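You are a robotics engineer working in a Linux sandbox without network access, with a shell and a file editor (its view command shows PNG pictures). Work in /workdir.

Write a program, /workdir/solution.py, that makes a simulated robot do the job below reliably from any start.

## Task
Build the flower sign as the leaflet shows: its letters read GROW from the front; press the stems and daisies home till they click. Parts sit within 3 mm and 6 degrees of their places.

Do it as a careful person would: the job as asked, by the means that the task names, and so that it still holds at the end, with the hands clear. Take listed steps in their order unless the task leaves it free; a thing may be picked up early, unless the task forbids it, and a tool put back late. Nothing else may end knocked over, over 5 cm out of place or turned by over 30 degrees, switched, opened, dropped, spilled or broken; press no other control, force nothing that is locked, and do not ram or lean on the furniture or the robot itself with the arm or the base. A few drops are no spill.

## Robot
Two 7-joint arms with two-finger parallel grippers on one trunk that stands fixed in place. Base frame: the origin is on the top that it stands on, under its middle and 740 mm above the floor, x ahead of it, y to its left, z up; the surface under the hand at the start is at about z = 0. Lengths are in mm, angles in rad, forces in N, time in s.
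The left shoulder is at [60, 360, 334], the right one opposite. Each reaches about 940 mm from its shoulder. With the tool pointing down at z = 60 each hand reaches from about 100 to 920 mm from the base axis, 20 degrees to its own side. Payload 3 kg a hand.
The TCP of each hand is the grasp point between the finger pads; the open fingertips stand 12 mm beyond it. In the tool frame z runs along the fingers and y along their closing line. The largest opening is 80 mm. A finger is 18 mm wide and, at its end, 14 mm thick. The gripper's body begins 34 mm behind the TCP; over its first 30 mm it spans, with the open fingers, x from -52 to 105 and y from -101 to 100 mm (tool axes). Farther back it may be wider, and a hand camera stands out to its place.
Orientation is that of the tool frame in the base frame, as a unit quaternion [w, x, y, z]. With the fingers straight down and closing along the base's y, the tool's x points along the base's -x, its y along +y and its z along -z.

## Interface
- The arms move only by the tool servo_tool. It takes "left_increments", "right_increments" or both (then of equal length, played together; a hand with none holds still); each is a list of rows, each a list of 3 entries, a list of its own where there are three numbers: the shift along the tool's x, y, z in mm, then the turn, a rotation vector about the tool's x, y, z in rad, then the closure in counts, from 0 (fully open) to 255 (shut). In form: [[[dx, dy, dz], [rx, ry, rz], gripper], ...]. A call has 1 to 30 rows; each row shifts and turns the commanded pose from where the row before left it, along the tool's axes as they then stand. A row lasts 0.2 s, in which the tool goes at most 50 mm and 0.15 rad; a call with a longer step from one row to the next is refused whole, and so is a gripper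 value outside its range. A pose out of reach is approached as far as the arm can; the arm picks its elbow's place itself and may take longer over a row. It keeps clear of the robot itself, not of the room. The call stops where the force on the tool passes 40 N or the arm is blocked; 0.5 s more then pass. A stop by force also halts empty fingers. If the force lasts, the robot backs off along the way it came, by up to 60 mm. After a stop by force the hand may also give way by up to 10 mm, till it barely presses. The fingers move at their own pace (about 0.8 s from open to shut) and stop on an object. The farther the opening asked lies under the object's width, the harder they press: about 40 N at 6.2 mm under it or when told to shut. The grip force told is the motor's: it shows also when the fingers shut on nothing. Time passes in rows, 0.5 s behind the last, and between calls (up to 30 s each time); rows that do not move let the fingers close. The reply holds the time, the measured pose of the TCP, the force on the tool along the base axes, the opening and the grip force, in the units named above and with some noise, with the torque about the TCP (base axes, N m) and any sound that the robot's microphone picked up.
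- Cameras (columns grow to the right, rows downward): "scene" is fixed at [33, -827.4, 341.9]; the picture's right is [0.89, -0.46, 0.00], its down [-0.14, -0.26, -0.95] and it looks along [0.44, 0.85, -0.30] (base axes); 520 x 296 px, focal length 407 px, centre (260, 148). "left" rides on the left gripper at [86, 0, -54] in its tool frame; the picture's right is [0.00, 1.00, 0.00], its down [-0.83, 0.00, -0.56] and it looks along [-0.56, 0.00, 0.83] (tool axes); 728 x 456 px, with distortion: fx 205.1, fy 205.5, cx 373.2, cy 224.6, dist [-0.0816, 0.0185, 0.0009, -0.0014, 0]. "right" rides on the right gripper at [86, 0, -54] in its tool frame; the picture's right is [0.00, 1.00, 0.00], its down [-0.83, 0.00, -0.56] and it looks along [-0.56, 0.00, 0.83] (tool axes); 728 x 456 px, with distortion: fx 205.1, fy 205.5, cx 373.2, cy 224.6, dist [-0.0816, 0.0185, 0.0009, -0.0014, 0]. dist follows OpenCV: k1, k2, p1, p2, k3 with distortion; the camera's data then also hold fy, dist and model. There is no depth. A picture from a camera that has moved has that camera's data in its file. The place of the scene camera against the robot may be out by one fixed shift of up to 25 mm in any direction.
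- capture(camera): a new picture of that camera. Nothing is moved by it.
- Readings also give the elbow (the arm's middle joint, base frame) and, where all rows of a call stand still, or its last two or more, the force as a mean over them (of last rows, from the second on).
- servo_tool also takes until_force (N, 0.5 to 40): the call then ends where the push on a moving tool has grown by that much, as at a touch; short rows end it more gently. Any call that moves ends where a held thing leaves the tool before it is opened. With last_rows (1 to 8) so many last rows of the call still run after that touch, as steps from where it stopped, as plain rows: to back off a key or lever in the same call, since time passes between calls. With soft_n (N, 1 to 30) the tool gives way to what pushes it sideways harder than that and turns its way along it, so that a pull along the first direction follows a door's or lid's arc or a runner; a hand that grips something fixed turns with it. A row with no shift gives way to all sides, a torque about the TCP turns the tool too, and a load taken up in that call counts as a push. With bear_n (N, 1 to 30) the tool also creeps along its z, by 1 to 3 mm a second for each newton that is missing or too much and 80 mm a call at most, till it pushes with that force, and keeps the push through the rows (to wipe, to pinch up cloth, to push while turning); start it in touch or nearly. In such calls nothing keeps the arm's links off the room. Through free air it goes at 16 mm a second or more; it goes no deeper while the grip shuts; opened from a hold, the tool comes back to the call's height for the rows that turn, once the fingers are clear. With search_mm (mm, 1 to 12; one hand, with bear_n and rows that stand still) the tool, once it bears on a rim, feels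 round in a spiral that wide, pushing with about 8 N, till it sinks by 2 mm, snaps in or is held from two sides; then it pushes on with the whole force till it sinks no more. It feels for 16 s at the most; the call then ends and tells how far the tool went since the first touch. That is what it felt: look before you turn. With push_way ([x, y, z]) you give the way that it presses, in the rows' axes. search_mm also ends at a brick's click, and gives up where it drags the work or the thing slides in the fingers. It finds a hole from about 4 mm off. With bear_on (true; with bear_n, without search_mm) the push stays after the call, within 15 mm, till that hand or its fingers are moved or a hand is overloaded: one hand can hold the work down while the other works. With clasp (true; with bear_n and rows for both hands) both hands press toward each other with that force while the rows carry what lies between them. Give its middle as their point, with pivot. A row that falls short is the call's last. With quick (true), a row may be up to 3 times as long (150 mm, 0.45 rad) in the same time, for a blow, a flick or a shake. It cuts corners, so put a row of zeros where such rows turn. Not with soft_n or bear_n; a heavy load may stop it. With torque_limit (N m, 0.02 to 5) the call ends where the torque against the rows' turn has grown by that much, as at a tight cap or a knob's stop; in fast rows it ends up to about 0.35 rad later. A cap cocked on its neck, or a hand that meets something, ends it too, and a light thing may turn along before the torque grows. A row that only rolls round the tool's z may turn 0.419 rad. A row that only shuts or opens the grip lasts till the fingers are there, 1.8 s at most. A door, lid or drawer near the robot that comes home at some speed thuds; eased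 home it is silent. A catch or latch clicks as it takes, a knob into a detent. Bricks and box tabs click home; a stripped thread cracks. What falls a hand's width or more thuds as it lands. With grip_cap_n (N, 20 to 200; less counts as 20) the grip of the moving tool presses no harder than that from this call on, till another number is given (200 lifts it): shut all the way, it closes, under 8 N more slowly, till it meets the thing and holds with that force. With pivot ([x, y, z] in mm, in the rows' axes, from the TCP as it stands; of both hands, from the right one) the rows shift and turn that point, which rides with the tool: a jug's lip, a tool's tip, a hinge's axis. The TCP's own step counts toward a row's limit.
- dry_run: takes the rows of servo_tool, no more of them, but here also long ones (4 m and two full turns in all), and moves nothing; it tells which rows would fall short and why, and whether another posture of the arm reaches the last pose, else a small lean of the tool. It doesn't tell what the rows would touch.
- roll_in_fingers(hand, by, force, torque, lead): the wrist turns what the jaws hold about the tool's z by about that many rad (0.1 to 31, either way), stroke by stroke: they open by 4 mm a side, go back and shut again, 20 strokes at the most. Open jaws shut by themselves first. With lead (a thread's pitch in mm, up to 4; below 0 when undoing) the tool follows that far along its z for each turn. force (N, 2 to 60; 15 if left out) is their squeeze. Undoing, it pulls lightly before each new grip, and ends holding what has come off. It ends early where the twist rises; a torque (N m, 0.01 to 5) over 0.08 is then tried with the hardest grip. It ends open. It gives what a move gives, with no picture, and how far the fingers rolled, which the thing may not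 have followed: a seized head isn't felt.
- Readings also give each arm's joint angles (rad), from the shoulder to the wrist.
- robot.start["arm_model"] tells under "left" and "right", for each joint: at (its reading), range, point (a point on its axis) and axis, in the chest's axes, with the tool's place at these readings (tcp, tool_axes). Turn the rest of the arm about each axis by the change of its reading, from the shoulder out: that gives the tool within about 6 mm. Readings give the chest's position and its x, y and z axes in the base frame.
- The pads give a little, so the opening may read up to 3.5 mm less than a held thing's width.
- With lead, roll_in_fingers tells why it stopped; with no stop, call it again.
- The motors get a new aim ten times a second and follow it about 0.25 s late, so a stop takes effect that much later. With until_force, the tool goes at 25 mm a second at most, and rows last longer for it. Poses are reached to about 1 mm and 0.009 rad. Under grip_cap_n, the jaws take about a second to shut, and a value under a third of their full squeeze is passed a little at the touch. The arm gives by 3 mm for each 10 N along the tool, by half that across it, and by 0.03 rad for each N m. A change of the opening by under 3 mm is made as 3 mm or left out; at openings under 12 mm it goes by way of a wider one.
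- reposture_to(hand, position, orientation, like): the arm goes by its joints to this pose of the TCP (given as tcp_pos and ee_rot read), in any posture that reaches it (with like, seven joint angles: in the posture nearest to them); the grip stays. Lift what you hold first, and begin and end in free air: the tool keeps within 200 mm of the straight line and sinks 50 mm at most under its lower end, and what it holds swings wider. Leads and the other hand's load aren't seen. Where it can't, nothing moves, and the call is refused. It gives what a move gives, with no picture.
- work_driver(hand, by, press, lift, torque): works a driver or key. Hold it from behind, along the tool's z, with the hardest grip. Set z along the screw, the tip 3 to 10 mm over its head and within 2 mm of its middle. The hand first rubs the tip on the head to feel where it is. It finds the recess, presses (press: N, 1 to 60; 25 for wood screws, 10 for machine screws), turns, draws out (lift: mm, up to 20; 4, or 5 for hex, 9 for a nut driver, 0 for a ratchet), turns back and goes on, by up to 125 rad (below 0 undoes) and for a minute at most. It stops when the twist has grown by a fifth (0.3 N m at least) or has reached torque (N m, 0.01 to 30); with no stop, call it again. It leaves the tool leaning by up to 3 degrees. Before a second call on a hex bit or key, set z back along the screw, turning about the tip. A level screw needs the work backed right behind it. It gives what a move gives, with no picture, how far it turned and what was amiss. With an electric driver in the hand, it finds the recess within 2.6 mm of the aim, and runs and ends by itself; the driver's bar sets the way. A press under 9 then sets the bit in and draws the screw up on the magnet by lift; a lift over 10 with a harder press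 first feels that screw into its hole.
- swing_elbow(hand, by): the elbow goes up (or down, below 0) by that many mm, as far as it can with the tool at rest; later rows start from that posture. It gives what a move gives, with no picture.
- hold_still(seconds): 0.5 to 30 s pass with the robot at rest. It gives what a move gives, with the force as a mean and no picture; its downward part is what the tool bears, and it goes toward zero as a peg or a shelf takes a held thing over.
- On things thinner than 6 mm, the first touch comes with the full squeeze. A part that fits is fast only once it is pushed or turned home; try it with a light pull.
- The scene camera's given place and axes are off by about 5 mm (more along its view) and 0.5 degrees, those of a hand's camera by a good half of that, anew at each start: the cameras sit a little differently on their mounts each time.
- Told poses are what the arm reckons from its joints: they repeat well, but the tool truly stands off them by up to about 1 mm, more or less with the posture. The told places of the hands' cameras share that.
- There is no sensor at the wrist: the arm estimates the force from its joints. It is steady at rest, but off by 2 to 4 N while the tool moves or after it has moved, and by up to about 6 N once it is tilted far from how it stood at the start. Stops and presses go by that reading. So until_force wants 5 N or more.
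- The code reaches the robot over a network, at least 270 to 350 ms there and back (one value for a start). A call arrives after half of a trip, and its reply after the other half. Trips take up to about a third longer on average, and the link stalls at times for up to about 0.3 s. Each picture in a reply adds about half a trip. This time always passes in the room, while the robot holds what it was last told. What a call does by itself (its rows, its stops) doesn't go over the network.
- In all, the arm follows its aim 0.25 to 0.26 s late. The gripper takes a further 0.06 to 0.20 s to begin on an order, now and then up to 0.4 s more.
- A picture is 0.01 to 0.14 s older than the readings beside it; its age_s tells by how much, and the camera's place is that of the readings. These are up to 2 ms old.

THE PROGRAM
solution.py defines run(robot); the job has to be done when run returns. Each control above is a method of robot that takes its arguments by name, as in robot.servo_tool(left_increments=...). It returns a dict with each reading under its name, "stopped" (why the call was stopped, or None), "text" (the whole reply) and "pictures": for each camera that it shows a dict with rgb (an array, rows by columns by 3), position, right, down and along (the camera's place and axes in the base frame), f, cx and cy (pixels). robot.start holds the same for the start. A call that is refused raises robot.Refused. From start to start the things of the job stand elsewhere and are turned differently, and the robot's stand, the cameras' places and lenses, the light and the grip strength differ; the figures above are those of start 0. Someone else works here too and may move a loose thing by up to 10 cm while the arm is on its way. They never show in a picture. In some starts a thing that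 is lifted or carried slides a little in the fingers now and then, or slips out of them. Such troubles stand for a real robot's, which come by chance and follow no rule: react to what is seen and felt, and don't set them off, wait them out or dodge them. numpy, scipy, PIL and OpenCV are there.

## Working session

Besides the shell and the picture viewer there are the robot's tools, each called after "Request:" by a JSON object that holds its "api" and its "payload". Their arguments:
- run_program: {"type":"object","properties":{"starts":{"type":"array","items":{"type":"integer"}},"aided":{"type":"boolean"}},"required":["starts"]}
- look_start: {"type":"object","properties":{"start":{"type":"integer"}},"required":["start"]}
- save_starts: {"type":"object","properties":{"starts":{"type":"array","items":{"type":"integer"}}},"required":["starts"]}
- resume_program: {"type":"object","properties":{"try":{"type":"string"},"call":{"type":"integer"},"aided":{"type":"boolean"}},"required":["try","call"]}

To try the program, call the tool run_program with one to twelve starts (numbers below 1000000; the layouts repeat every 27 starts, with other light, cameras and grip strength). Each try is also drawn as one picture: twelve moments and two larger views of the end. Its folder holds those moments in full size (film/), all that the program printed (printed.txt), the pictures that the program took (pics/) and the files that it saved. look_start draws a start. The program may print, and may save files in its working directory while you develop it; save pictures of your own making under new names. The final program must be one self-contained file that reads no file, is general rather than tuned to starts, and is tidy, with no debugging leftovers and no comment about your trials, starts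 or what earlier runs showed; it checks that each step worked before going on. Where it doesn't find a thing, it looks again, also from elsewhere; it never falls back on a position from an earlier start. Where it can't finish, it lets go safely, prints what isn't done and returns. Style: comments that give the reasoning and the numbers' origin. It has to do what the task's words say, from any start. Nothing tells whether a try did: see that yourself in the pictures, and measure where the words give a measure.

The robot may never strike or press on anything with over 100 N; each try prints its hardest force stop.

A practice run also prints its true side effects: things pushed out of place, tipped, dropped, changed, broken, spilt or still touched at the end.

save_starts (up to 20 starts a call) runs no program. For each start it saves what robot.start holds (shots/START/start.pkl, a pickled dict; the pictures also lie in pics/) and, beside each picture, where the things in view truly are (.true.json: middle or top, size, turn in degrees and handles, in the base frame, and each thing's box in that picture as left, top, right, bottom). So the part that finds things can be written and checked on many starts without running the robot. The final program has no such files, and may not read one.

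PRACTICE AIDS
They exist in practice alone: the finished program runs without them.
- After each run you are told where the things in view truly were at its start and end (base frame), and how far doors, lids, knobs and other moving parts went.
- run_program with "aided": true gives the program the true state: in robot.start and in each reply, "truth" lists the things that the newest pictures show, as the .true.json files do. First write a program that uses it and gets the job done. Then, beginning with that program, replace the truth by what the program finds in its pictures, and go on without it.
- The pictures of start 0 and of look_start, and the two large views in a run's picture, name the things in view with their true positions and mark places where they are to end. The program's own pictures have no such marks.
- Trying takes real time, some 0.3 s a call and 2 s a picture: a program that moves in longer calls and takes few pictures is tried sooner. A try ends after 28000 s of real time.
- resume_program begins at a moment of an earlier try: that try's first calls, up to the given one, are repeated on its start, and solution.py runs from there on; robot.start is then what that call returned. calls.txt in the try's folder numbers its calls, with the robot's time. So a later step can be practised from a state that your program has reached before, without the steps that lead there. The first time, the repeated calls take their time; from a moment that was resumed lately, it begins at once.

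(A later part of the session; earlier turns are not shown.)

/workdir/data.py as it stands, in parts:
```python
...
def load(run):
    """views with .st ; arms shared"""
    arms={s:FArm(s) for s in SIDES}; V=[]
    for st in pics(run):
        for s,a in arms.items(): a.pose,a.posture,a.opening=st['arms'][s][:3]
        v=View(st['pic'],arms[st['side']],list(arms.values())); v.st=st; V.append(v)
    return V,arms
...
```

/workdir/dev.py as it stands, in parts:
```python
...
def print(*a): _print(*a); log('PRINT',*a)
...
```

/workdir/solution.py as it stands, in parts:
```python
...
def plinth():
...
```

Request:
{"api": "run_program", "payload": {"starts": [192,193,195,196,199,200,201,202,203,205,208,210]}}

```text
start 192: the program ran to its end; ended at 908 s after 480 calls; force stops 0; side effects: none; picture: runs/035_start192/film.png
truly, at the start (base frame, mm): sign plinth middle [209.0, 137.0, 14.0], turned -96.0 degrees; gee letter middle [323.0, 439.0, 53.0], turned 96.0 degrees; ar letter middle [253.0, 433.0, 53.0], turned -84.0 degrees; oh letter middle [243.0, 528.0, 53.0], turned -84.0 degrees; double-u letter middle [313.0, 532.0, 53.0], turned -84.0 degrees; little pot middle [425.0, -258.0, 14.0], turned 0.0 degrees; long stem middle [360.0, -205.0, 75.0], turned -90.0 degrees; daisy head middle [369.0, -35.0, 9.0], turned 63.0 degrees; short stem middle [360.0, -125.0, 57.0], turned -90.0 degrees; daisy head middle [445.0, -128.0, 9.0], turned -135.0 degrees; leaflet middle [552.0, 293.0, 133.0], turned -93.0 degrees; letter holder middle [283.0, 484.0, 11.0], turned -84.0 degrees; flower holder middle [320.0, -165.0, 14.0], turned -90.0 degrees; pencil middle [600.0, -400.0, 4.0], turned -50.0 degrees
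truly, at the end (base frame, mm): sign plinth middle [209.0, 137.0, 14.0], turned -96.0 degrees; gee letter middle [220.0, 246.0, 60.0], turned -96.0 degrees; ar letter middle [213.0, 177.0, 60.0], turned -96.0 degrees; oh letter middle [206.0, 109.0, 60.0], turned 84.0 degrees; double-u letter middle [198.0, 35.0, 60.0], turned 84.0 degrees; little pot middle [227.0, 311.0, 42.0], turned 53.0 degrees; little pot middle [191.0, -36.0, 42.0], turned 13.0 degrees; long stem middle [228.0, 311.0, 80.0], turned -119.0 degrees; daisy head middle [228.0, 311.0, 146.0], turned 66.0 degrees; short stem middle [191.0, -37.0, 62.0], turned -101.0 degrees; daisy head middle [191.0, -37.0, 111.0], turned -42.0 degrees
The sign is built.

start 193: the program ran to its end; ended at 930 s after 455 calls; force stops 0; side effects: none; picture: runs/035_start193/film.png
truly, at the start (base frame, mm): sign plinth middle [251.0, 256.0, 14.0], turned 103.0 degrees; gee letter middle [327.0, 553.0, 53.0], turned 73.0 degrees; ar letter middle [260.0, 575.0, 53.0], turned -107.0 degrees; oh letter middle [288.0, 665.0, 53.0], turned -107.0 degrees; double-u letter middle [354.0, 642.0, 53.0], turned -107.0 degrees; little pot middle [477.0, -33.0, 14.0], turned -40.0 degrees; little pot middle [401.0, 51.0, 14.0], turned 45.0 degrees; long stem middle [334.0, -93.0, 75.0], turned -87.0 degrees; short stem middle [330.0, -13.0, 57.0], turned -87.0 degrees; daisy head middle [302.0, -179.0, 9.0], turned 101.0 degrees; leaflet middle [533.0, 375.0, 133.0], turned -96.0 degrees; letter holder middle [308.0, 610.0, 11.0], turned -107.0 degrees; flower holder middle [292.0, -55.0, 14.0], turned -87.0 degrees; pencil middle [600.0, -300.0, 4.0], turned -50.0 degrees
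truly, at the end (base frame, mm): sign plinth middle [251.0, 256.0, 14.0], turned 103.0 degrees; gee letter middle [276.0, 150.0, 60.0], turned 103.0 degrees; ar letter middle [260.0, 217.0, 60.0], turned 103.0 degrees; oh letter middle [245.0, 283.0, 60.0], turned 103.0 degrees; double-u letter middle [229.0, 357.0, 60.0], turned 103.0 degrees; little pot middle [291.0, 85.0, 42.0], turned 140.0 degrees; little pot middle [212.0, 427.0, 42.0], turned 127.0 degrees; long stem middle [291.0, 86.0, 80.0], turned -36.0 degrees; daisy head middle [291.0, 86.0, 146.0], turned 129.0 degrees; short stem middle [212.0, 427.0, 62.0], turned 135.0 degrees; daisy head middle [212.0, 427.0, 111.0], turned 40.0 degrees
The sign is built.

start 195: the program ran to its end; ended at 812 s after 412 calls; force stops 0; side effects: none; picture: runs/035_start195/film.png
truly, at the start (base frame, mm): sign plinth middle [305.0, 253.0, 14.0], turned 99.0 degrees; gee letter middle [384.0, 545.0, 53.0], turned 55.0 degrees; ar letter middle [328.0, 587.0, 53.0], turned -125.0 degrees; oh letter middle [383.0, 664.0, 53.0], turned -125.0 degrees; double-u letter middle [438.0, 621.0, 53.0], turned -125.0 degrees; little pot middle [376.0, -12.0, 14.0], turned -160.0 degrees; little pot middle [157.0, -84.0, 14.0], turned -106.0 degrees; long stem middle [311.0, -114.0, 75.0], turned -91.0 degrees; daisy head middle [167.0, 76.0, 9.0], turned 168.0 degrees; short stem middle [313.0, -34.0, 57.0], turned -91.0 degrees; daisy head middle [143.0, -156.0, 9.0], turned 124.0 degrees; letter holder middle [384.0, 605.0, 11.0], turned -125.0 degrees; leaflet middle [571.0, 226.0, 133.0], turned -93.0 degrees; masking tape middle [600.0, 840.0, 13.0], turned -90.0 degrees
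truly, at the end (base frame, mm): sign plinth middle [306.0, 253.0, 14.0], turned 98.0 degrees; gee letter middle [321.0, 145.0, 60.0], turned 98.0 degrees; ar letter middle [312.0, 213.0, 60.0], turned 98.0 degrees; oh letter middle [301.0, 281.0, 60.0], turned -82.0 degrees; double-u letter middle [291.0, 355.0, 60.0], turned 98.0 degrees; little pot middle [280.0, 426.0, 42.0], turned -18.0 degrees; little pot middle [331.0, 81.0, 42.0], turned 136.0 degrees; long stem middle [331.0, 80.0, 80.0], turned -108.0 degrees; daisy head middle [331.0, 80.0, 146.0], turned 135.0 degrees; short stem middle [280.0, 426.0, 62.0], turned -77.0 degrees; daisy head middle [280.0, 426.0, 111.0], turned 160.0 degrees
The sign is built.

start 196: the program ran to its end; ended at 940 s after 472 calls; force stops 0; side effects: none; picture: runs/035_start196/film.png
truly, at the start (base frame, mm): sign plinth middle [294.0, 155.0, 14.0], turned 73.0 degrees; gee letter middle [302.0, 469.0, 53.0], turned 111.0 degrees; ar letter middle [236.0, 445.0, 53.0], turned -69.0 degrees; oh letter middle [202.0, 534.0, 53.0], turned -69.0 degrees; double-u letter middle [269.0, 556.0, 53.0], turned -69.0 degrees; little pot middle [8.0, 102.0, 14.0], turned -90.0 degrees; long stem middle [298.0, -235.0, 75.0], turned -89.0 degrees; short stem middle [296.0, -155.0, 57.0], turned -89.0 degrees; daisy head middle [442.0, -181.0, 9.0], turned -14.0 degrees; leaflet middle [538.0, 170.0, 133.0], turned -85.0 degrees; letter holder middle [252.0, 503.0, 11.0], turned -69.0 degrees
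truly, at the end (base frame, mm): sign plinth middle [294.0, 155.0, 14.0], turned 73.0 degrees; gee letter middle [262.0, 50.0, 60.0], turned 73.0 degrees; ar letter middle [282.0, 116.0, 60.0], turned 73.0 degrees; oh letter middle [302.0, 180.0, 60.0], turned 73.0 degrees; double-u letter middle [325.0, 253.0, 60.0], turned -107.0 degrees; little pot middle [346.0, 322.0, 42.0], turned -113.0 degrees; little pot middle [243.0, -12.0, 42.0], turned -125.0 degrees; long stem middle [242.0, -13.0, 80.0], turned -93.0 degrees; daisy head middle [242.0, -13.0, 146.0], turned -90.0 degrees; short stem middle [346.0, 322.0, 62.0], turned -24.0 degrees; daisy head middle [346.0, 322.0, 111.0], turned 54.0 degrees
The sign is built.

start 199: the program ran to its end; ended at 728 s after 379 calls; force stops 0; side effects: none; picture: runs/035_start199/film.png
truly, at the start (base frame, mm): sign plinth middle [208.0, 68.0, 14.0], turned -96.0 degrees; gee letter middle [449.0, 365.0, 53.0], turned 96.0 degrees; ar letter middle [380.0, 359.0, 53.0], turned -84.0 degrees; oh letter middle [370.0, 453.0, 53.0], turned -84.0 degrees; double-u letter middle [440.0, 457.0, 53.0], turned -84.0 degrees; little pot middle [323.0, -35.0, 14.0], turned 74.0 degrees; little pot middle [165.0, -261.0, 14.0], turned 88.0 degrees; long stem middle [372.0, -335.0, 75.0], turned -87.0 degrees; daisy head middle [321.0, -142.0, 9.0], turned 0.0 degrees; short stem middle [367.0, -255.0, 57.0], turned -87.0 degrees; daisy head middle [248.0, -237.0, 9.0], turned -20.0 degrees; letter holder middle [410.0, 410.0, 11.0], turned -84.0 degrees; leaflet middle [512.0, 16.0, 133.0], turned -95.0 degrees; flower holder middle [329.0, -297.0, 14.0], turned -87.0 degrees; pencil middle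 [600.0, -500.0, 4.0], turned -50.0 degrees; masking tape middle [600.0, 640.0, 13.0], turned -90.0 degrees
truly, at the end (base frame, mm): sign plinth middle [208.0, 68.0, 14.0], turned -96.0 degrees; gee letter middle [221.0, 176.0, 60.0], turned -97.0 degrees; ar letter middle [213.0, 108.0, 60.0], turned -96.0 degrees; oh letter middle [205.0, 39.0, 60.0], turned 84.0 degrees; double-u letter middle [197.0, -35.0, 60.0], turned -96.0 degrees; little pot middle [229.0, 242.0, 42.0], turned -158.0 degrees; little pot middle [189.0, -107.0, 42.0], turned -22.0 degrees; long stem middle [228.0, 242.0, 80.0], turned -130.0 degrees; daisy head middle [228.0, 242.0, 146.0], turned 2.0 degrees; short stem middle [189.0, -106.0, 62.0], turned -86.0 degrees; daisy head middle [189.0, -106.0, 111.0], turned -51.0 degrees
The sign is built.

start 200: the program ran to its end; ended at 824 s after 414 calls; force stops 0; side effects: none; picture: runs/035_start200/film.png
truly, at the start (base frame, mm): sign plinth middle [240.0, 70.0, 14.0], turned -90.0 degrees; gee letter middle [359.0, 402.0, 53.0], turned 103.0 degrees; ar letter middle [291.0, 388.0, 53.0], turned -77.0 degrees; oh letter middle [270.0, 481.0, 53.0], turned -77.0 degrees; double-u letter middle [339.0, 493.0, 53.0], turned -77.0 degrees; little pot middle [123.0, 70.0, 14.0], turned -89.0 degrees; little pot middle [495.0, -369.0, 14.0], turned 55.0 degrees; long stem middle [234.0, -295.0, 75.0], turned -99.0 degrees; daisy head middle [421.0, -187.0, 9.0], turned 146.0 degrees; daisy head middle [327.0, -22.0, 9.0], turned 170.0 degrees; leaflet middle [520.0, 119.0, 133.0], turned -90.0 degrees; letter holder middle [314.0, 443.0, 11.0], turned -77.0 degrees; pencil middle [600.0, -500.0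, 4.0], turned -50.0 degrees; masking tape middle [600.0, 640.0, 13.0], turned -90.0 degrees
truly, at the end (base frame, mm): sign plinth middle [240.0, 70.0, 14.0], turned -90.0 degrees; gee letter middle [240.0, 179.0, 60.0], turned -90.0 degrees; ar letter middle [240.0, 110.0, 60.0], turned -90.0 degrees; oh letter middle [240.0, 41.0, 60.0], turned 90.0 degrees; double-u letter middle [240.0, -33.0, 60.0], turned 90.0 degrees; little pot middle [240.0, -105.0, 42.0], turned 91.0 degrees; little pot middle [239.0, 245.0, 42.0], turned 10.0 degrees; long stem middle [240.0, 245.0, 80.0], turned 169.0 degrees; daisy head middle [240.0, 245.0, 146.0], turned -144.0 degrees; short stem middle [240.0, -105.0, 62.0], turned -115.0 degrees; daisy head middle [240.0, -105.0, 111.0], turned -162.0 degrees
The sign is built.

start 201: the program ran to its end; ended at 888 s after 424 calls; force stops 0; side effects: none; picture: runs/035_start201/film.png
truly, at the start (base frame, mm): sign plinth middle [276.0, 252.0, 14.0], turned -95.0 degrees; gee letter middle [205.0, 614.0, 53.0], turned 109.0 degrees; ar letter middle [138.0, 593.0, 53.0], turned -71.0 degrees; oh letter middle [107.0, 682.0, 53.0], turned -71.0 degrees; double-u letter middle [174.0, 702.0, 53.0], turned -71.0 degrees; little pot middle [245.0, -226.0, 14.0], turned 99.0 degrees; little pot middle [152.0, 174.0, 14.0], turned -111.0 degrees; long stem middle [364.0, -89.0, 75.0], turned -86.0 degrees; daisy head middle [155.0, -163.0, 9.0], turned -176.0 degrees; short stem middle [358.0, -9.0, 57.0], turned -86.0 degrees; daisy head middle [155.0, 7.0, 9.0], turned 68.0 degrees; letter holder middle [155.0, 649.0, 11.0], turned -71.0 degrees; leaflet middle [520.0, 374.0, 133.0], turned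 -81.0 degrees; flower holder middle [321.0, -52.0, 14.0], turned -86.0 degrees
truly, at the end (base frame, mm): sign plinth middle [277.0, 252.0, 14.0], turned -96.0 degrees; gee letter middle [288.0, 360.0, 60.0], turned -96.0 degrees; ar letter middle [281.0, 292.0, 60.0], turned -96.0 degrees; oh letter middle [274.0, 223.0, 60.0], turned 85.0 degrees; double-u letter middle [267.0, 150.0, 60.0], turned 85.0 degrees; little pot middle [260.0, 78.0, 42.0], turned -17.0 degrees; little pot middle [294.0, 426.0, 42.0], turned 21.0 degrees; daisy head middle [294.0, 426.0, 146.0], turned -167.0 degrees; daisy head middle [260.0, 78.0, 111.0], turned 21.0 degrees
The sign is built.

start 202: the program ran to its end; ended at 729 s after 379 calls; force stops 0; side effects: none; picture: runs/035_start202/film.png
truly, at the start (base frame, mm): sign plinth middle [333.0, 119.0, 14.0], turned -103.0 degrees; gee letter middle [469.0, 426.0, 53.0], turned 117.0 degrees; ar letter middle [406.0, 395.0, 53.0], turned -63.0 degrees; oh letter middle [362.0, 479.0, 53.0], turned -63.0 degrees; double-u letter middle [426.0, 508.0, 53.0], turned -63.0 degrees; little pot middle [94.0, 189.0, 14.0], turned 159.0 degrees; daisy head middle [147.0, -80.0, 9.0], turned 159.0 degrees; daisy head middle [421.0, -145.0, 9.0], turned -152.0 degrees; letter holder middle [415.0, 453.0, 11.0], turned -63.0 degrees; leaflet middle [560.0, 112.0, 133.0], turned -90.0 degrees; masking tape middle [600.0, 690.0, 13.0], turned -90.0 degrees
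truly, at the end (base frame, mm): sign plinth middle [334.0, 119.0, 14.0], turned -103.0 degrees; gee letter middle [359.0, 225.0, 60.0], turned -103.0 degrees; ar letter middle [343.0, 159.0, 60.0], turned -103.0 degrees; oh letter middle [328.0, 93.0, 60.0], turned -103.0 degrees; double-u letter middle [311.0, 19.0, 60.0], turned -103.0 degrees; little pot middle [374.0, 289.0, 42.0], turned -92.0 degrees; little pot middle [295.0, -51.0, 42.0], turned 132.0 degrees; long stem middle [374.0, 290.0, 80.0], turned 56.0 degrees; daisy head middle [374.0, 290.0, 146.0], turned 155.0 degrees; short stem middle [294.0, -51.0, 62.0], turned -33.0 degrees; daisy head middle [294.0, -51.0, 111.0], turned -113.0 degrees
The sign is built.

start 203: the program ran to its end; ended at 928 s after 472 calls; force stops 0; side effects: none; picture: runs/035_start203/film.png
truly, at the start (base frame, mm): sign plinth middle [214.0, 137.0, 14.0], turned -179.0 degrees; gee letter middle [392.0, 288.0, 53.0], turned 91.0 degrees; ar letter middle [322.0, 288.0, 53.0], turned -89.0 degrees; oh letter middle [320.0, 382.0, 53.0], turned -89.0 degrees; double-u letter middle [390.0, 381.0, 53.0], turned -89.0 degrees; little pot middle [261.0, -290.0, 14.0], turned -24.0 degrees; little pot middle [277.0, -435.0, 14.0], turned 109.0 degrees; long stem middle [432.0, -421.0, 75.0], turned -102.0 degrees; daisy head middle [230.0, 4.0, 9.0], turned -98.0 degrees; short stem middle [448.0, -343.0, 57.0], turned -102.0 degrees; daisy head middle [377.0, -237.0, 9.0], turned 37.0 degrees; leaflet middle [561.0, -18.0, 133.0], turned -91.0 degrees; flower holder middle [401.0, -374.0, 14.0], turned -102.0 degrees; letter holder middle [356.0, 336.0, 11.0], turned -89.0 degrees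; masking tape middle [600.0, 540.0, 13.0], turned -90.0 degrees
truly, at the end (base frame, mm): sign plinth middle [214.0, 137.0, 14.0], turned -180.0 degrees; gee letter middle [323.0, 139.0, 60.0], turned -180.0 degrees; ar letter middle [254.0, 138.0, 60.0], turned -180.0 degrees; oh letter middle [184.0, 137.0, 60.0], turned 0.0 degrees; double-u letter middle [111.0, 137.0, 60.0], turned 1.0 degrees; little pot middle [39.0, 136.0, 42.0], turned 114.0 degrees; little pot middle [388.0, 139.0, 42.0], turned 46.0 degrees; daisy head middle [389.0, 139.0, 146.0], turned -123.0 degrees; short stem middle [39.0, 136.0, 62.0], turned 87.0 degrees; daisy head middle [39.0, 136.0, 111.0], turned -144.0 degrees
Setback: the pot for the short stem does not show at its place
The sign is built.

start 205: the program ran to its end; ended at 817 s after 412 calls; force stops 0; side effects: none; picture: runs/035_start205/film.png
truly, at the start (base frame, mm): sign plinth middle [257.0, 55.0, 14.0], turned -92.0 degrees; gee letter middle [440.0, 384.0, 53.0], turned 115.0 degrees; ar letter middle [376.0, 355.0, 53.0], turned -65.0 degrees; oh letter middle [335.0, 441.0, 53.0], turned -65.0 degrees; double-u letter middle [400.0, 468.0, 53.0], turned -65.0 degrees; little pot middle [355.0, 2.0, 14.0], turned -142.0 degrees; little pot middle [490.0, -235.0, 14.0], turned 132.0 degrees; long stem middle [322.0, -298.0, 75.0], turned -95.0 degrees; daisy head middle [150.0, -13.0, 9.0], turned -156.0 degrees; short stem middle [328.0, -219.0, 57.0], turned -95.0 degrees; daisy head middle [251.0, -362.0, 9.0], turned 144.0 degrees; leaflet middle [537.0, 69.0, 133.0], turned -85.0 degrees; letter holder middle [387.0, 413.0, 11.0], turned -65.0 degrees; flower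 holder middle [285.0, -255.0, 14.0], turned -95.0 degrees; masking tape middle [600.0, 640.0, 13.0], turned -90.0 degrees
truly, at the end (base frame, mm): sign plinth middle [257.0, 55.0, 14.0], turned -92.0 degrees; gee letter middle [261.0, 164.0, 60.0], turned -92.0 degrees; ar letter middle [258.0, 95.0, 60.0], turned -92.0 degrees; oh letter middle [256.0, 28.0, 60.0], turned -92.0 degrees; double-u letter middle [254.0, -49.0, 60.0], turned 88.0 degrees; little pot middle [252.0, -120.0, 42.0], turned 153.0 degrees; little pot middle [262.0, 230.0, 42.0], turned -117.0 degrees; long stem middle [263.0, 230.0, 80.0], turned -157.0 degrees; daisy head middle [263.0, 230.0, 146.0], turned -173.0 degrees; short stem middle [252.0, -120.0, 62.0], turned -84.0 degrees; daisy head middle [252.0, -120.0, 111.0], turned 152.0 degrees
The sign is built.

start 208: the program ran to its end; ended at 852 s after 433 calls; force stops 0; side effects: none; picture: runs/035_start208/film.png
truly, at the start (base frame, mm): sign plinth middle [258.0, 111.0, 14.0], turned -93.0 degrees; gee letter middle [339.0, 399.0, 53.0], turned 59.0 degrees; ar letter middle [280.0, 437.0, 53.0], turned -121.0 degrees; oh letter middle [329.0, 518.0, 53.0], turned -121.0 degrees; double-u letter middle [387.0, 479.0, 53.0], turned -121.0 degrees; little pot middle [506.0, -274.0, 14.0], turned -77.0 degrees; little pot middle [124.0, -10.0, 14.0], turned -105.0 degrees; daisy head middle [137.0, -135.0, 9.0], turned 121.0 degrees; daisy head middle [362.0, -63.0, 9.0], turned -160.0 degrees; leaflet middle [555.0, 139.0, 133.0], turned -92.0 degrees; letter holder middle [335.0, 460.0, 11.0], turned -121.0 degrees; masking tape middle [600.0, 690.0, 13.0], turned -90.0 degrees
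truly, at the end (base frame, mm): sign plinth middle [258.0, 111.0, 14.0], turned -93.0 degrees; gee letter middle [264.0, 220.0, 60.0], turned -93.0 degrees; ar letter middle [260.0, 152.0, 60.0], turned -93.0 degrees; oh letter middle [256.0, 82.0, 60.0], turned 87.0 degrees; double-u letter middle [252.0, 9.0, 60.0], turned 87.0 degrees; little pot middle [267.0, 285.0, 42.0], turned 149.0 degrees; little pot middle [248.0, -64.0, 42.0], turned -157.0 degrees; long stem middle [267.0, 286.0, 80.0], turned 98.0 degrees; daisy head middle [267.0, 286.0, 146.0], turned -3.0 degrees; short stem middle [248.0, -64.0, 62.0], turned -81.0 degrees; daisy head middle [248.0, -64.0, 111.0], turned -167.0 degrees
The sign is built.

start 210: the program ran to its end; ended at 799 s after 425 calls; force stops 0; side effects: none; picture: runs/035_start210/film.png
truly, at the start (base frame, mm): sign plinth middle [467.0, -21.0, 14.0], turned -88.0 degrees; gee letter middle [392.0, -376.0, 53.0], turned -64.0 degrees; ar letter middle [456.0, -346.0, 53.0], turned 116.0 degrees; oh letter middle [497.0, -431.0, 53.0], turned 116.0 degrees; double-u letter middle [433.0, -459.0, 53.0], turned 116.0 degrees; little pot middle [483.0, 269.0, 14.0], turned -101.0 degrees; little pot middle [608.0, 310.0, 14.0], turned -87.0 degrees; long stem middle [292.0, 374.0, 75.0], turned 102.0 degrees; daisy head middle [464.0, 422.0, 9.0], turned -91.0 degrees; short stem middle [308.0, 296.0, 57.0], turned 102.0 degrees; daisy head middle [225.0, 282.0, 9.0], turned -167.0 degrees; letter holder middle [445.0, -404.0, 11.0], turned 116.0 degrees; flower holder middle [339.0, 343.0, 14.0], turned 102.0 degrees; leaflet middle [241.0, -8.0, 133.0], turned 104.0 degrees
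truly, at the end (base frame, mm): sign plinth middle [467.0, -21.0, 14.0], turned -88.0 degrees; gee letter middle [463.0, 88.0, 60.0], turned -88.0 degrees; ar letter middle [466.0, 20.0, 60.0], turned -88.0 degrees; oh letter middle [469.0, -50.0, 60.0], turned 93.0 degrees; double-u letter middle [472.0, -123.0, 60.0], turned 92.0 degrees; little pot middle [475.0, -196.0, 42.0], turned -20.0 degrees; little pot middle [460.0, 153.0, 42.0], turned 92.0 degrees; long stem middle [460.0, 154.0, 80.0], turned 79.0 degrees; daisy head middle [460.0, 154.0, 146.0], turned -142.0 degrees; short stem middle [475.0, -196.0, 62.0], turned -4.0 degrees; daisy head middle [475.0, -196.0, 111.0], turned -160.0 degrees
The sign is built.
```

```bash
cd /workdir && cmp solution.py sol_035.py && ls runs/035_start193 runs/035_start193/film | head -30; cat > t93.py <<'EOF'
import numpy as np
# plinth(x,y,yaw); G,R,O,W (x,y,yaw); white daisy, purple daisy, pots (x,y): the true end lists of batch 035
D={192:[(209,137,-96),(220,246,-96),(213,177,-96),(206,109,84),(198,35,84),(228,311),(191,-37),(227,311),(191,-36)],
193:[(251,256,103),(276,150,103),(260,217,103),(245,283,103),(229,357,103),(291,86),(212,427),(291,85),(212,427)],
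195:[(306,253,98),(321,145,98),(312,213,98),(301,281,-82),(291,355,98),(331,80),(280,426),(331,81),(280,426)],
196:[(294,155,73),(262,50,73),(282,116,73),(302,180,73),(325,253,-107),(242,-13),(346,322),(243,-12),(346,322)],
199:[(208,68,-96),(221,176,-97),(213,108,-96),(205,39,84),(197,-35,-96),(228,242),(189,-106),(229,242),(189,-107)],
200:[(240,70,-90),(240,179,-90),(240,110,-90),(240,41,90),(240,-33,90),(240,245),(240,-105),(239,245),(240,-105)],
201:[(277,252,-96),(288,360,-96),(281,292,-96),(274,223,85),(267,150,85),(294,426),(260,78),(294,426),(260,78)],
202:[(334,119,-103),(359,225,-103),(343,159,-103),(328,93,-103),(311,19,-103),(374,290),(294,-51),(374,289),(295,-51)],
203:[(214,137,-180),(323,139,-180),(254,138,-180),(184,137,0),(111,137,1),(389,139),(39,136),(388,139),(39,136)],
205:[(257,55,-92),(261,164,-92),(258,95,-92),(256,28,-92),(254,-49,88),(263,230),(252,-120),(262,230),(252,-120)],
208:[(258,111,-93),(264,220,-93),(260,152,-93),(256,82,87),(252,9,87),(267,286),(248,-64),(267,285),(248,-64)],
210:[(467,-21,-88),(463,88,-88),(466,20,-88),(469,-50,93),(472,-123,92),(460,154),(475,-196),(460,153),(475,-196)]}
S=[-108,-40.5,28,103,-175,175,-175,175]
for s,(p,*L) in D.items():
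    a=np.radians(p[2]); u=np.array([np.cos(a),np.sin(a)])
    e=[np.hypot(*(np.array(q[:2])-p[:2]-x*u)) for q,x in zip(L,S)]
    y=[abs((q[2]-p[2]+m/2)%m-m/2) for q,m in zip(L,(360,360,180,180))]
    print(s,'max off %.1f mm'%max(e),'max turn %d deg'%max(y))
EOF
python3 t93.py
```

```text
runs/035_start193:
calls.txt
film
film.png
pics
printed.txt
solution.py

runs/035_start193/film:
00_0s.png
01_48s.png
02_91s.png
03_158s.png
04_206s.png
05_256s.png
06_334s.png
07_416s.png
08_515s.png
09_638s.png
10_786s.png
11_930s.png
192 max off 1.6 mm max turn 0 deg
193 max off 1.3 mm max turn 0 deg
195 max off 1.7 mm max turn 0 deg
196 max off 1.8 mm max turn 0 deg
199 max off 2.7 mm max turn 1 deg
200 max off 1.0 mm max turn 0 deg
201 max off 1.3 mm max turn 1 deg
202 max off 1.3 mm max turn 0 deg
203 max off 2.2 mm max turn 1 deg
205 max off 1.2 mm max turn 0 deg
208 max off 1.2 mm max turn 0 deg
210 max off 1.9 mm max turn 1 deg
```

View /workdir/runs/035_start193/film.png

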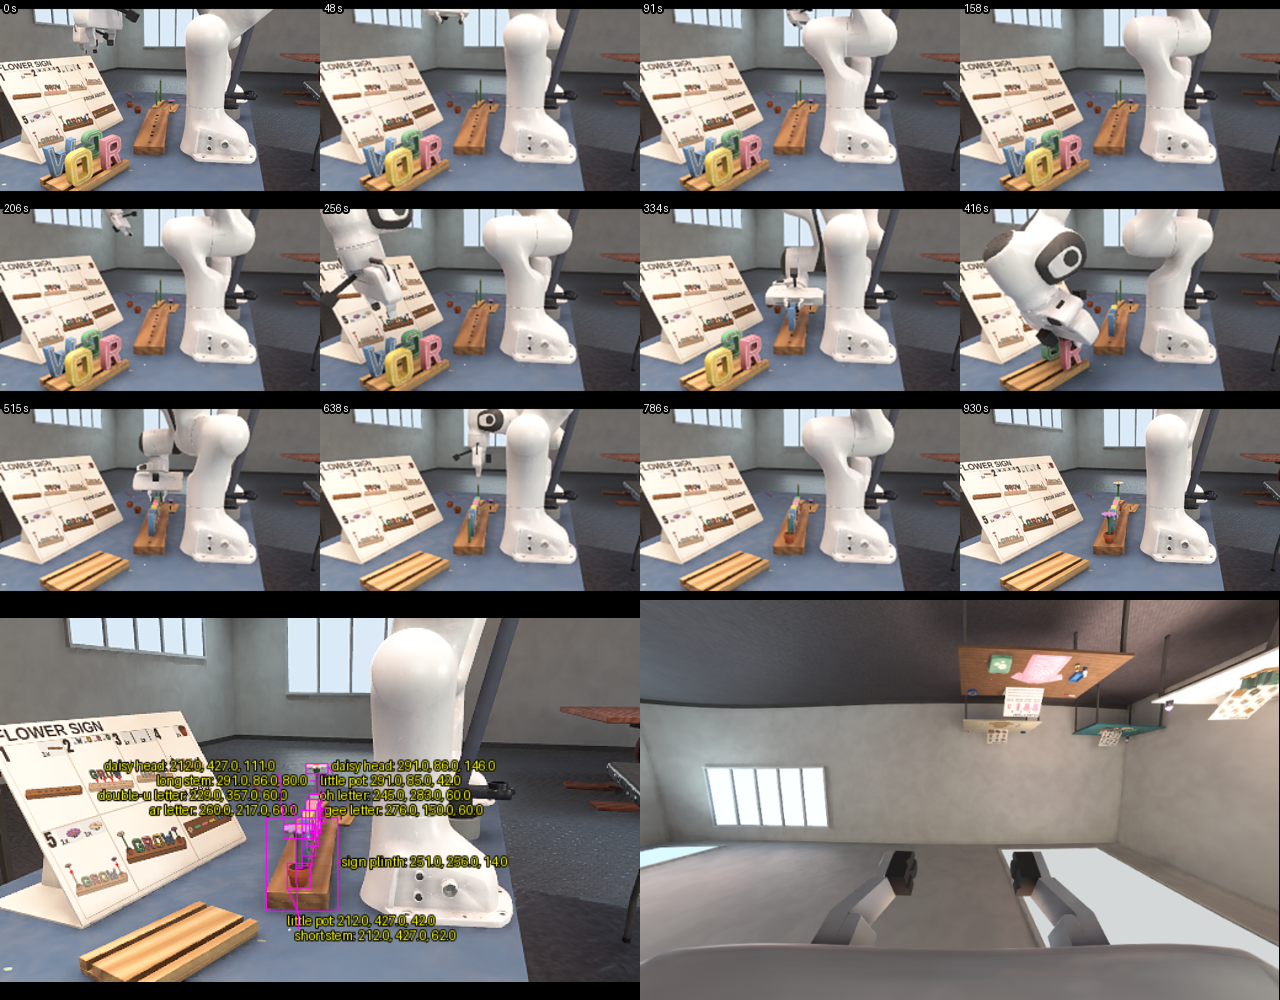

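Request:
{"api": "look_start", "payload": {"start": 193}}

```text
clock: 0.0
left_tcp_pos: [339.7, 448.3, 321.4]
left_ee_rot: [-0.001, 0.0, 1.0, 0.0]
left_contact_force: [0.0, 0.0, 0.0]
left_moment: [0.0, 0.0, 0.0]
left_grip_width: 79.9
left_grasp_force: 0.0
left_joint angles: [-0.054, -0.857, -0.236, 2.817, -0.192, 1.176, -0.134]
left_elbow: [-127.0, 369.2, 601.8]
right_tcp_pos: [637.8, 44.0, 279.1]
right_ee_rot: [0.0, 0.0, 1.0, 0.0]
right_contact_force: [0.0, 0.0, 0.0]
right_moment: [0.0, 0.0, 0.0]
right_grip_width: 79.9
right_grasp_force: 0.1
right_joint angles: [0.536, 0.538, 0.096, 1.447, -0.054, 1.161, 0.641]
right_elbow: [256.1, -234.9, 563.9]
chest position: [-0.0, 0.0, 333.8]
chest axes: [[1.0, -0.0002, 0.0], [0.0002, 1.0, 0.0], [0.0, 0.0, 1.0]]
pictures: runs/036_start193/pics/000_scene.png, runs/036_start193/pics/000_right.png, runs/036_start193/pics/000_left.png
```

View /workdir/runs/036_start193/pics/000_left.png

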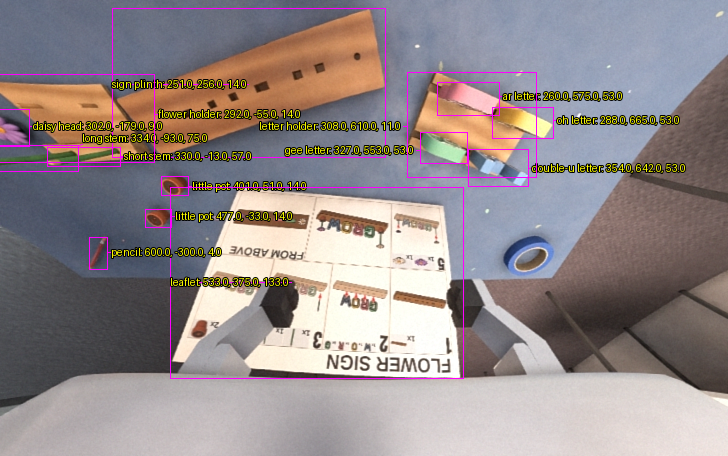

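```bash
cd /workdir && ls v | grep -i "leaf" | head; python3 - <<'EOF'
import pickle,glob
t=pickle.load(open('runs/033_start111/start.pkl','rb'))['truth']
for x in t:
    if x['name'] in('sign plinth','gee letter'): print(x)
EOF
grep -c "" runs/035_start199/calls.txt; tail -3 runs/035_start199/calls.txt | cut -c1-200; ls runs/035_start199/pics | tail -6
```

```text
leaf0.png
leaf1.png
leaf2.png
leaf3.png
leaf4.png
leaf5.png
{'name': 'sign plinth', 'centre': [209.0, 137.0, 14.0], 'size': [410.0, 90.0, 28.0], 'yaw': -96.0, 'tilt': 0, 'foot_top_z': [0.0, 28.0]}
{'name': 'gee letter', 'centre': [323.0, 439.0, 53.0], 'size': [58.0, 18.0, 86.0], 'yaw': 96.0, 'tilt': 2, 'foot_top_z': [9.0, 97.0]}
378
376 723.6 s reposture_to
377 726.2 s reposture_to
378 728.2 s reposture_to
405_left.json
405_left.png
412_left.json
412_left.png
416_left.json
416_left.png
```

Request:
{"api": "run_program", "payload": {"starts": [211,212,215,224,225,231]}}

```text
start 211: the program ran to its end; ended at 891 s after 466 calls; force stops 0; side effects: none; picture: runs/037_start211/film.png
truly, at the start (base frame, mm): sign plinth middle [301.0, -258.0, 14.0], turned 90.0 degrees; gee letter middle [212.0, 49.0, 53.0], turned 87.0 degrees; ar letter middle [142.0, 54.0, 53.0], turned -93.0 degrees; oh letter middle [147.0, 149.0, 53.0], turned -93.0 degrees; double-u letter middle [217.0, 142.0, 53.0], turned -93.0 degrees; little pot middle [423.0, -530.0, 14.0], turned 140.0 degrees; little pot middle [155.0, -582.0, 14.0], turned 67.0 degrees; long stem middle [358.0, -649.0, 75.0], turned -81.0 degrees; daisy head middle [159.0, -214.0, 9.0], turned 143.0 degrees; short stem middle [345.0, -570.0, 57.0], turned -81.0 degrees; daisy head middle [321.0, -679.0, 17.0], turned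 94.0 degrees; leaflet middle [522.0, -175.0, 133.0], turned -82.0 degrees; flower holder middle [312.0, -616.0, 14.0], turned -81.0 degrees
truly, at the end (base frame, mm): sign plinth middle [301.0, -258.0, 14.0], turned 90.0 degrees; gee letter middle [301.0, -367.0, 60.0], turned 90.0 degrees; ar letter middle [301.0, -298.0, 60.0], turned 90.0 degrees; oh letter middle [301.0, -229.0, 60.0], turned -90.0 degrees; double-u letter middle [301.0, -156.0, 60.0], turned -90.0 degrees; little pot middle [300.0, -83.0, 42.0], turned 150.0 degrees; little pot middle [301.0, -433.0, 42.0], turned 53.0 degrees; long stem middle [301.0, -433.0, 80.0], turned -56.0 degrees; daisy head middle [301.0, -433.0, 146.0], turned -171.0 degrees; daisy head middle [300.0, -83.0, 111.0], turned -162.0 degrees
Setback: the R slipped out of the fingers
The sign is built.

start 212: the program ran to its end; ended at 834 s after 436 calls; force stops 0; side effects: none; picture: runs/037_start212/film.png
truly, at the start (base frame, mm): sign plinth middle [156.0, 12.0, 14.0], turned -88.0 degrees; gee letter middle [345.0, 291.0, 53.0], turned 79.0 degrees; ar letter middle [277.0, 306.0, 53.0], turned -101.0 degrees; oh letter middle [295.0, 398.0, 53.0], turned -101.0 degrees; double-u letter middle [363.0, 382.0, 53.0], turned -101.0 degrees; little pot middle [39.0, -175.0, 14.0], turned 91.0 degrees; little pot middle [253.0, 31.0, 14.0], turned 20.0 degrees; long stem middle [276.0, -388.0, 75.0], turned -100.0 degrees; daisy head middle [284.0, -133.0, 9.0], turned -159.0 degrees; short stem middle [290.0, -309.0, 57.0], turned -100.0 degrees; daisy head middle [383.0, -412.0, 9.0], turned 134.0 degrees; leaflet middle [509.0, -29.0, 133.0], turned -93.0 degrees; letter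 holder middle [320.0, 346.0, 11.0], turned -101.0 degrees; masking tape middle [550.0, 590.0, 13.0], turned -90.0 degrees; flower holder middle [244.0, -341.0, 14.0], turned -100.0 degrees
truly, at the end (base frame, mm): sign plinth middle [156.0, 12.0, 14.0], turned -88.0 degrees; gee letter middle [153.0, 121.0, 60.0], turned -88.0 degrees; ar letter middle [155.0, 52.0, 60.0], turned -89.0 degrees; oh letter middle [157.0, -17.0, 60.0], turned 92.0 degrees; double-u letter middle [159.0, -91.0, 60.0], turned 92.0 degrees; little pot middle [151.0, 187.0, 42.0], turned 43.0 degrees; little pot middle [161.0, -163.0, 42.0], turned 0.0 degrees; long stem middle [151.0, 187.0, 80.0], turned -106.0 degrees; daisy head middle [151.0, 187.0, 146.0], turned -169.0 degrees; short stem middle [161.0, -163.0, 62.0], turned -83.0 degrees; daisy head middle [161.0, -163.0, 111.0], turned 83.0 degrees
The sign is built.

start 215: the program ran to its end; ended at 732 s after 397 calls; force stops 0; side effects: none; picture: runs/037_start215/film.png
truly, at the start (base frame, mm): sign plinth middle [258.0, 147.0, 14.0], turned -84.0 degrees; gee letter middle [450.0, 486.0, 53.0], turned 114.0 degrees; ar letter middle [386.0, 459.0, 53.0], turned -66.0 degrees; oh letter middle [347.0, 545.0, 53.0], turned -66.0 degrees; double-u letter middle [412.0, 571.0, 53.0], turned -66.0 degrees; little pot middle [124.0, -67.0, 14.0], turned 9.0 degrees; little pot middle [384.0, 163.0, 14.0], turned -83.0 degrees; daisy head middle [135.0, 78.0, 9.0], turned 42.0 degrees; daisy head middle [381.0, -21.0, 9.0], turned 61.0 degrees; leaflet middle [555.0, 148.0, 133.0], turned -87.0 degrees; letter holder middle [398.0, 517.0, 11.0], turned -66.0 degrees; masking tape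 middle [600.0, 740.0, 13.0], turned -90.0 degrees
truly, at the end (base frame, mm): sign plinth middle [258.0, 147.0, 14.0], turned -84.0 degrees; gee letter middle [247.0, 255.0, 60.0], turned -84.0 degrees; ar letter middle [254.0, 187.0, 60.0], turned -84.0 degrees; oh letter middle [262.0, 118.0, 60.0], turned 96.0 degrees; double-u letter middle [269.0, 45.0, 60.0], turned -84.0 degrees; little pot middle [241.0, 321.0, 42.0], turned 63.0 degrees; little pot middle [276.0, -27.0, 42.0], turned 96.0 degrees; long stem middle [241.0, 321.0, 80.0], turned -170.0 degrees; daisy head middle [241.0, 321.0, 146.0], turned 69.0 degrees; short stem middle [276.0, -27.0, 62.0], turned -70.0 degrees; daisy head middle [276.0, -27.0, 111.0], turned 33.0 degrees
The sign is built.

start 224: the program ran to its end; ended at 1005 s after 497 calls; force stops 0; side effects: none; picture: runs/037_start224/film.png
truly, at the start (base frame, mm): sign plinth middle [90.0, -175.0, 14.0], turned 3.0 degrees; gee letter middle [173.0, -29.0, 53.0], turned 64.0 degrees; ar letter middle [110.0, 3.0, 53.0], turned -116.0 degrees; oh letter middle [152.0, 88.0, 53.0], turned -116.0 degrees; double-u letter middle [213.0, 55.0, 53.0], turned -116.0 degrees; little pot middle [289.0, -366.0, 14.0], turned -150.0 degrees; long stem middle [310.0, -633.0, 75.0], turned -88.0 degrees; daisy head middle [378.0, -672.0, 9.0], turned 46.0 degrees; short stem middle [308.0, -553.0, 57.0], turned -88.0 degrees; daisy head middle [192.0, -732.0, 9.0], turned 44.0 degrees; leaflet middle [457.0, -186.0, 133.0], turned -91.0 degrees; flower holder middle [269.0, -594.0, 14.0], turned -88.0 degrees; masking tape middle [550.0, 290.0, 13.0], turned -90.0 degrees
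truly, at the end (base frame, mm): sign plinth middle [90.0, -175.0, 14.0], turned 3.0 degrees; gee letter middle [-19.0, -182.0, 60.0], turned 3.0 degrees; ar letter middle [50.0, -178.0, 60.0], turned 4.0 degrees; oh letter middle [117.0, -174.0, 60.0], turned 3.0 degrees; double-u letter middle [193.0, -169.0, 60.0], turned -177.0 degrees; little pot middle [264.0, -165.0, 42.0], turned -7.0 degrees; little pot middle [-85.0, -185.0, 42.0], turned 31.0 degrees; long stem middle [-85.0, -186.0, 80.0], turned 67.0 degrees; daisy head middle [-85.0, -186.0, 146.0], turned -97.0 degrees; short stem middle [265.0, -165.0, 62.0], turned -14.0 degrees; daisy head middle [265.0, -165.0, 111.0], turned -167.0 degrees
Setback: the right arm's move was refused: it found no way there; nothing moved
The sign is built.

start 225: the program ran to its end; ended at 928 s after 484 calls; force stops 0; side effects: none; picture: runs/037_start225/film.png
truly, at the start (base frame, mm): sign plinth middle [178.0, 192.0, 14.0], turned 4.0 degrees; gee letter middle [396.0, 350.0, 53.0], turned 97.0 degrees; ar letter middle [326.0, 343.0, 53.0], turned -83.0 degrees; oh letter middle [315.0, 437.0, 53.0], turned -83.0 degrees; double-u letter middle [385.0, 442.0, 53.0], turned -83.0 degrees; little pot middle [154.0, 2.0, 14.0], turned -91.0 degrees; daisy head middle [395.0, -28.0, 9.0], turned 158.0 degrees; daisy head middle [411.0, -128.0, 9.0], turned -126.0 degrees; letter holder middle [355.0, 394.0, 11.0], turned -83.0 degrees; leaflet middle [557.0, 221.0, 133.0], turned -85.0 degrees; masking tape middle [600.0, 740.0, 13.0], turned -90.0 degrees
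truly, at the end (base frame, mm): sign plinth middle [178.0, 192.0, 14.0], turned 4.0 degrees; gee letter middle [70.0, 184.0, 60.0], turned 4.0 degrees; ar letter middle [139.0, 189.0, 60.0], turned 4.0 degrees; oh letter middle [205.0, 194.0, 60.0], turned 4.0 degrees; double-u letter middle [281.0, 199.0, 60.0], turned -176.0 degrees; little pot middle [352.0, 205.0, 42.0], turned -134.0 degrees; little pot middle [4.0, 180.0, 42.0], turned 132.0 degrees; long stem middle [4.0, 179.0, 80.0], turned -62.0 degrees; daisy head middle [4.0, 179.0, 146.0], turned -140.0 degrees; short stem middle [353.0, 204.0, 62.0], turned -85.0 degrees; daisy head middle [353.0, 204.0, 111.0], turned -121.0 degrees
Setback: the left arm does not get down there with the pot for the long stem
Setback: the left arm does not get down there with the pot for the long stem
The sign is built.

start 231: the program ran to its end; ended at 890 s after 462 calls; force stops 0; side effects: none; picture: runs/037_start231/film.png
truly, at the start (base frame, mm): sign plinth middle [275.0, 258.0, 14.0], turned -92.0 degrees; gee letter middle [288.0, 611.0, 53.0], turned 115.0 degrees; ar letter middle [223.0, 583.0, 53.0], turned -65.0 degrees; oh letter middle [184.0, 669.0, 53.0], turned -65.0 degrees; double-u letter middle [249.0, 695.0, 53.0], turned -65.0 degrees; little pot middle [155.0, 265.0, 14.0], turned 124.0 degrees; long stem middle [377.0, -139.0, 75.0], turned -117.0 degrees; daisy head middle [305.0, -136.0, 18.0], turned 94.0 degrees; short stem middle [413.0, -68.0, 57.0], turned -117.0 degrees; daisy head middle [472.0, -32.0, 9.0], turned -154.0 degrees; leaflet middle [476.0, 320.0, 133.0], turned -95.0 degrees; flower holder middle [359.0, -85.0, 14.0], turned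 -117.0 degrees; letter holder middle [235.0, 641.0, 11.0], turned -65.0 degrees; pencil middle [600.0, -300.0, 4.0], turned -50.0 degrees
truly, at the end (base frame, mm): sign plinth middle [275.0, 258.0, 14.0], turned -92.0 degrees; gee letter middle [278.0, 367.0, 60.0], turned -92.0 degrees; ar letter middle [276.0, 298.0, 60.0], turned -92.0 degrees; oh letter middle [274.0, 229.0, 60.0], turned 88.0 degrees; double-u letter middle [272.0, 155.0, 60.0], turned 88.0 degrees; little pot middle [270.0, 83.0, 42.0], turned 87.0 degrees; little pot middle [280.0, 432.0, 42.0], turned 107.0 degrees; long stem middle [280.0, 432.0, 80.0], turned -154.0 degrees; daisy head middle [280.0, 432.0, 146.0], turned 16.0 degrees; short stem middle [270.0, 83.0, 62.0], turned -89.0 degrees; daisy head middle [270.0, 83.0, 111.0], turned -128.0 degrees
Setback: the right hand ended 20 mm from its aim
The sign is built.
```

```bash
cd /workdir && cmp solution.py runs/037_start211/solution.py && cmp solution.py runs/035_start192/solution.py && echo same; grep -n "open(\|pickle\|truth\|import " solution.py; sed -i '/^D={/,/^210:/d' t93.py && sed -i '2a D={211:[(301,-258,90),(301,-367,90),(301,-298,90),(301,-229,-90),(301,-156,-90),(301,-433),(300,-83),(301,-433),(300,-83)],212:[(156,12,-88),(153,121,-88),(155,52,-89),(157,-17,92),(159,-91,92),(151,187),(161,-163),(151,187),(161,-163)],215:[(258,147,-84),(247,255,-84),(254,187,-84),(262,118,96),(269,45,-84),(241,321),(276,-27),(241,321),(276,-27)],224:[(90,-175,3),(-19,-182,3),(50,-178,4),(117,-174,3),(193,-169,-177),(-85,-186),(265,-165),(-85,-185),(264,-165)],225:[(178,192,4),(70,184,4),(139,189,4),(205,194,4),(281,199,-176),(4,179),(353,204),(4,180),(352,205)],231:[(275,258,-92),(278,367,-92),(276,298,-92),(274,229,88),(272,155,88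),(280,432),(270,83),(280,432),(270,83)]}' t93.py && python3 t93.py
```

```text
same
9:import contextlib
10:import functools
11:import itertools
12:from collections import namedtuple
14:import cv2
15:import numpy as np
16:from scipy.sparse.csgraph import dijkstra
17:from scipy.spatial.transform import Rotation
211 max off 1.0 mm max turn 0 deg
212 max off 1.3 mm max turn 1 deg
215 max off 1.6 mm max turn 0 deg
224 max off 1.9 mm max turn 1 deg
225 max off 1.4 mm max turn 0 deg
231 max off 1.4 mm max turn 0 deg
```

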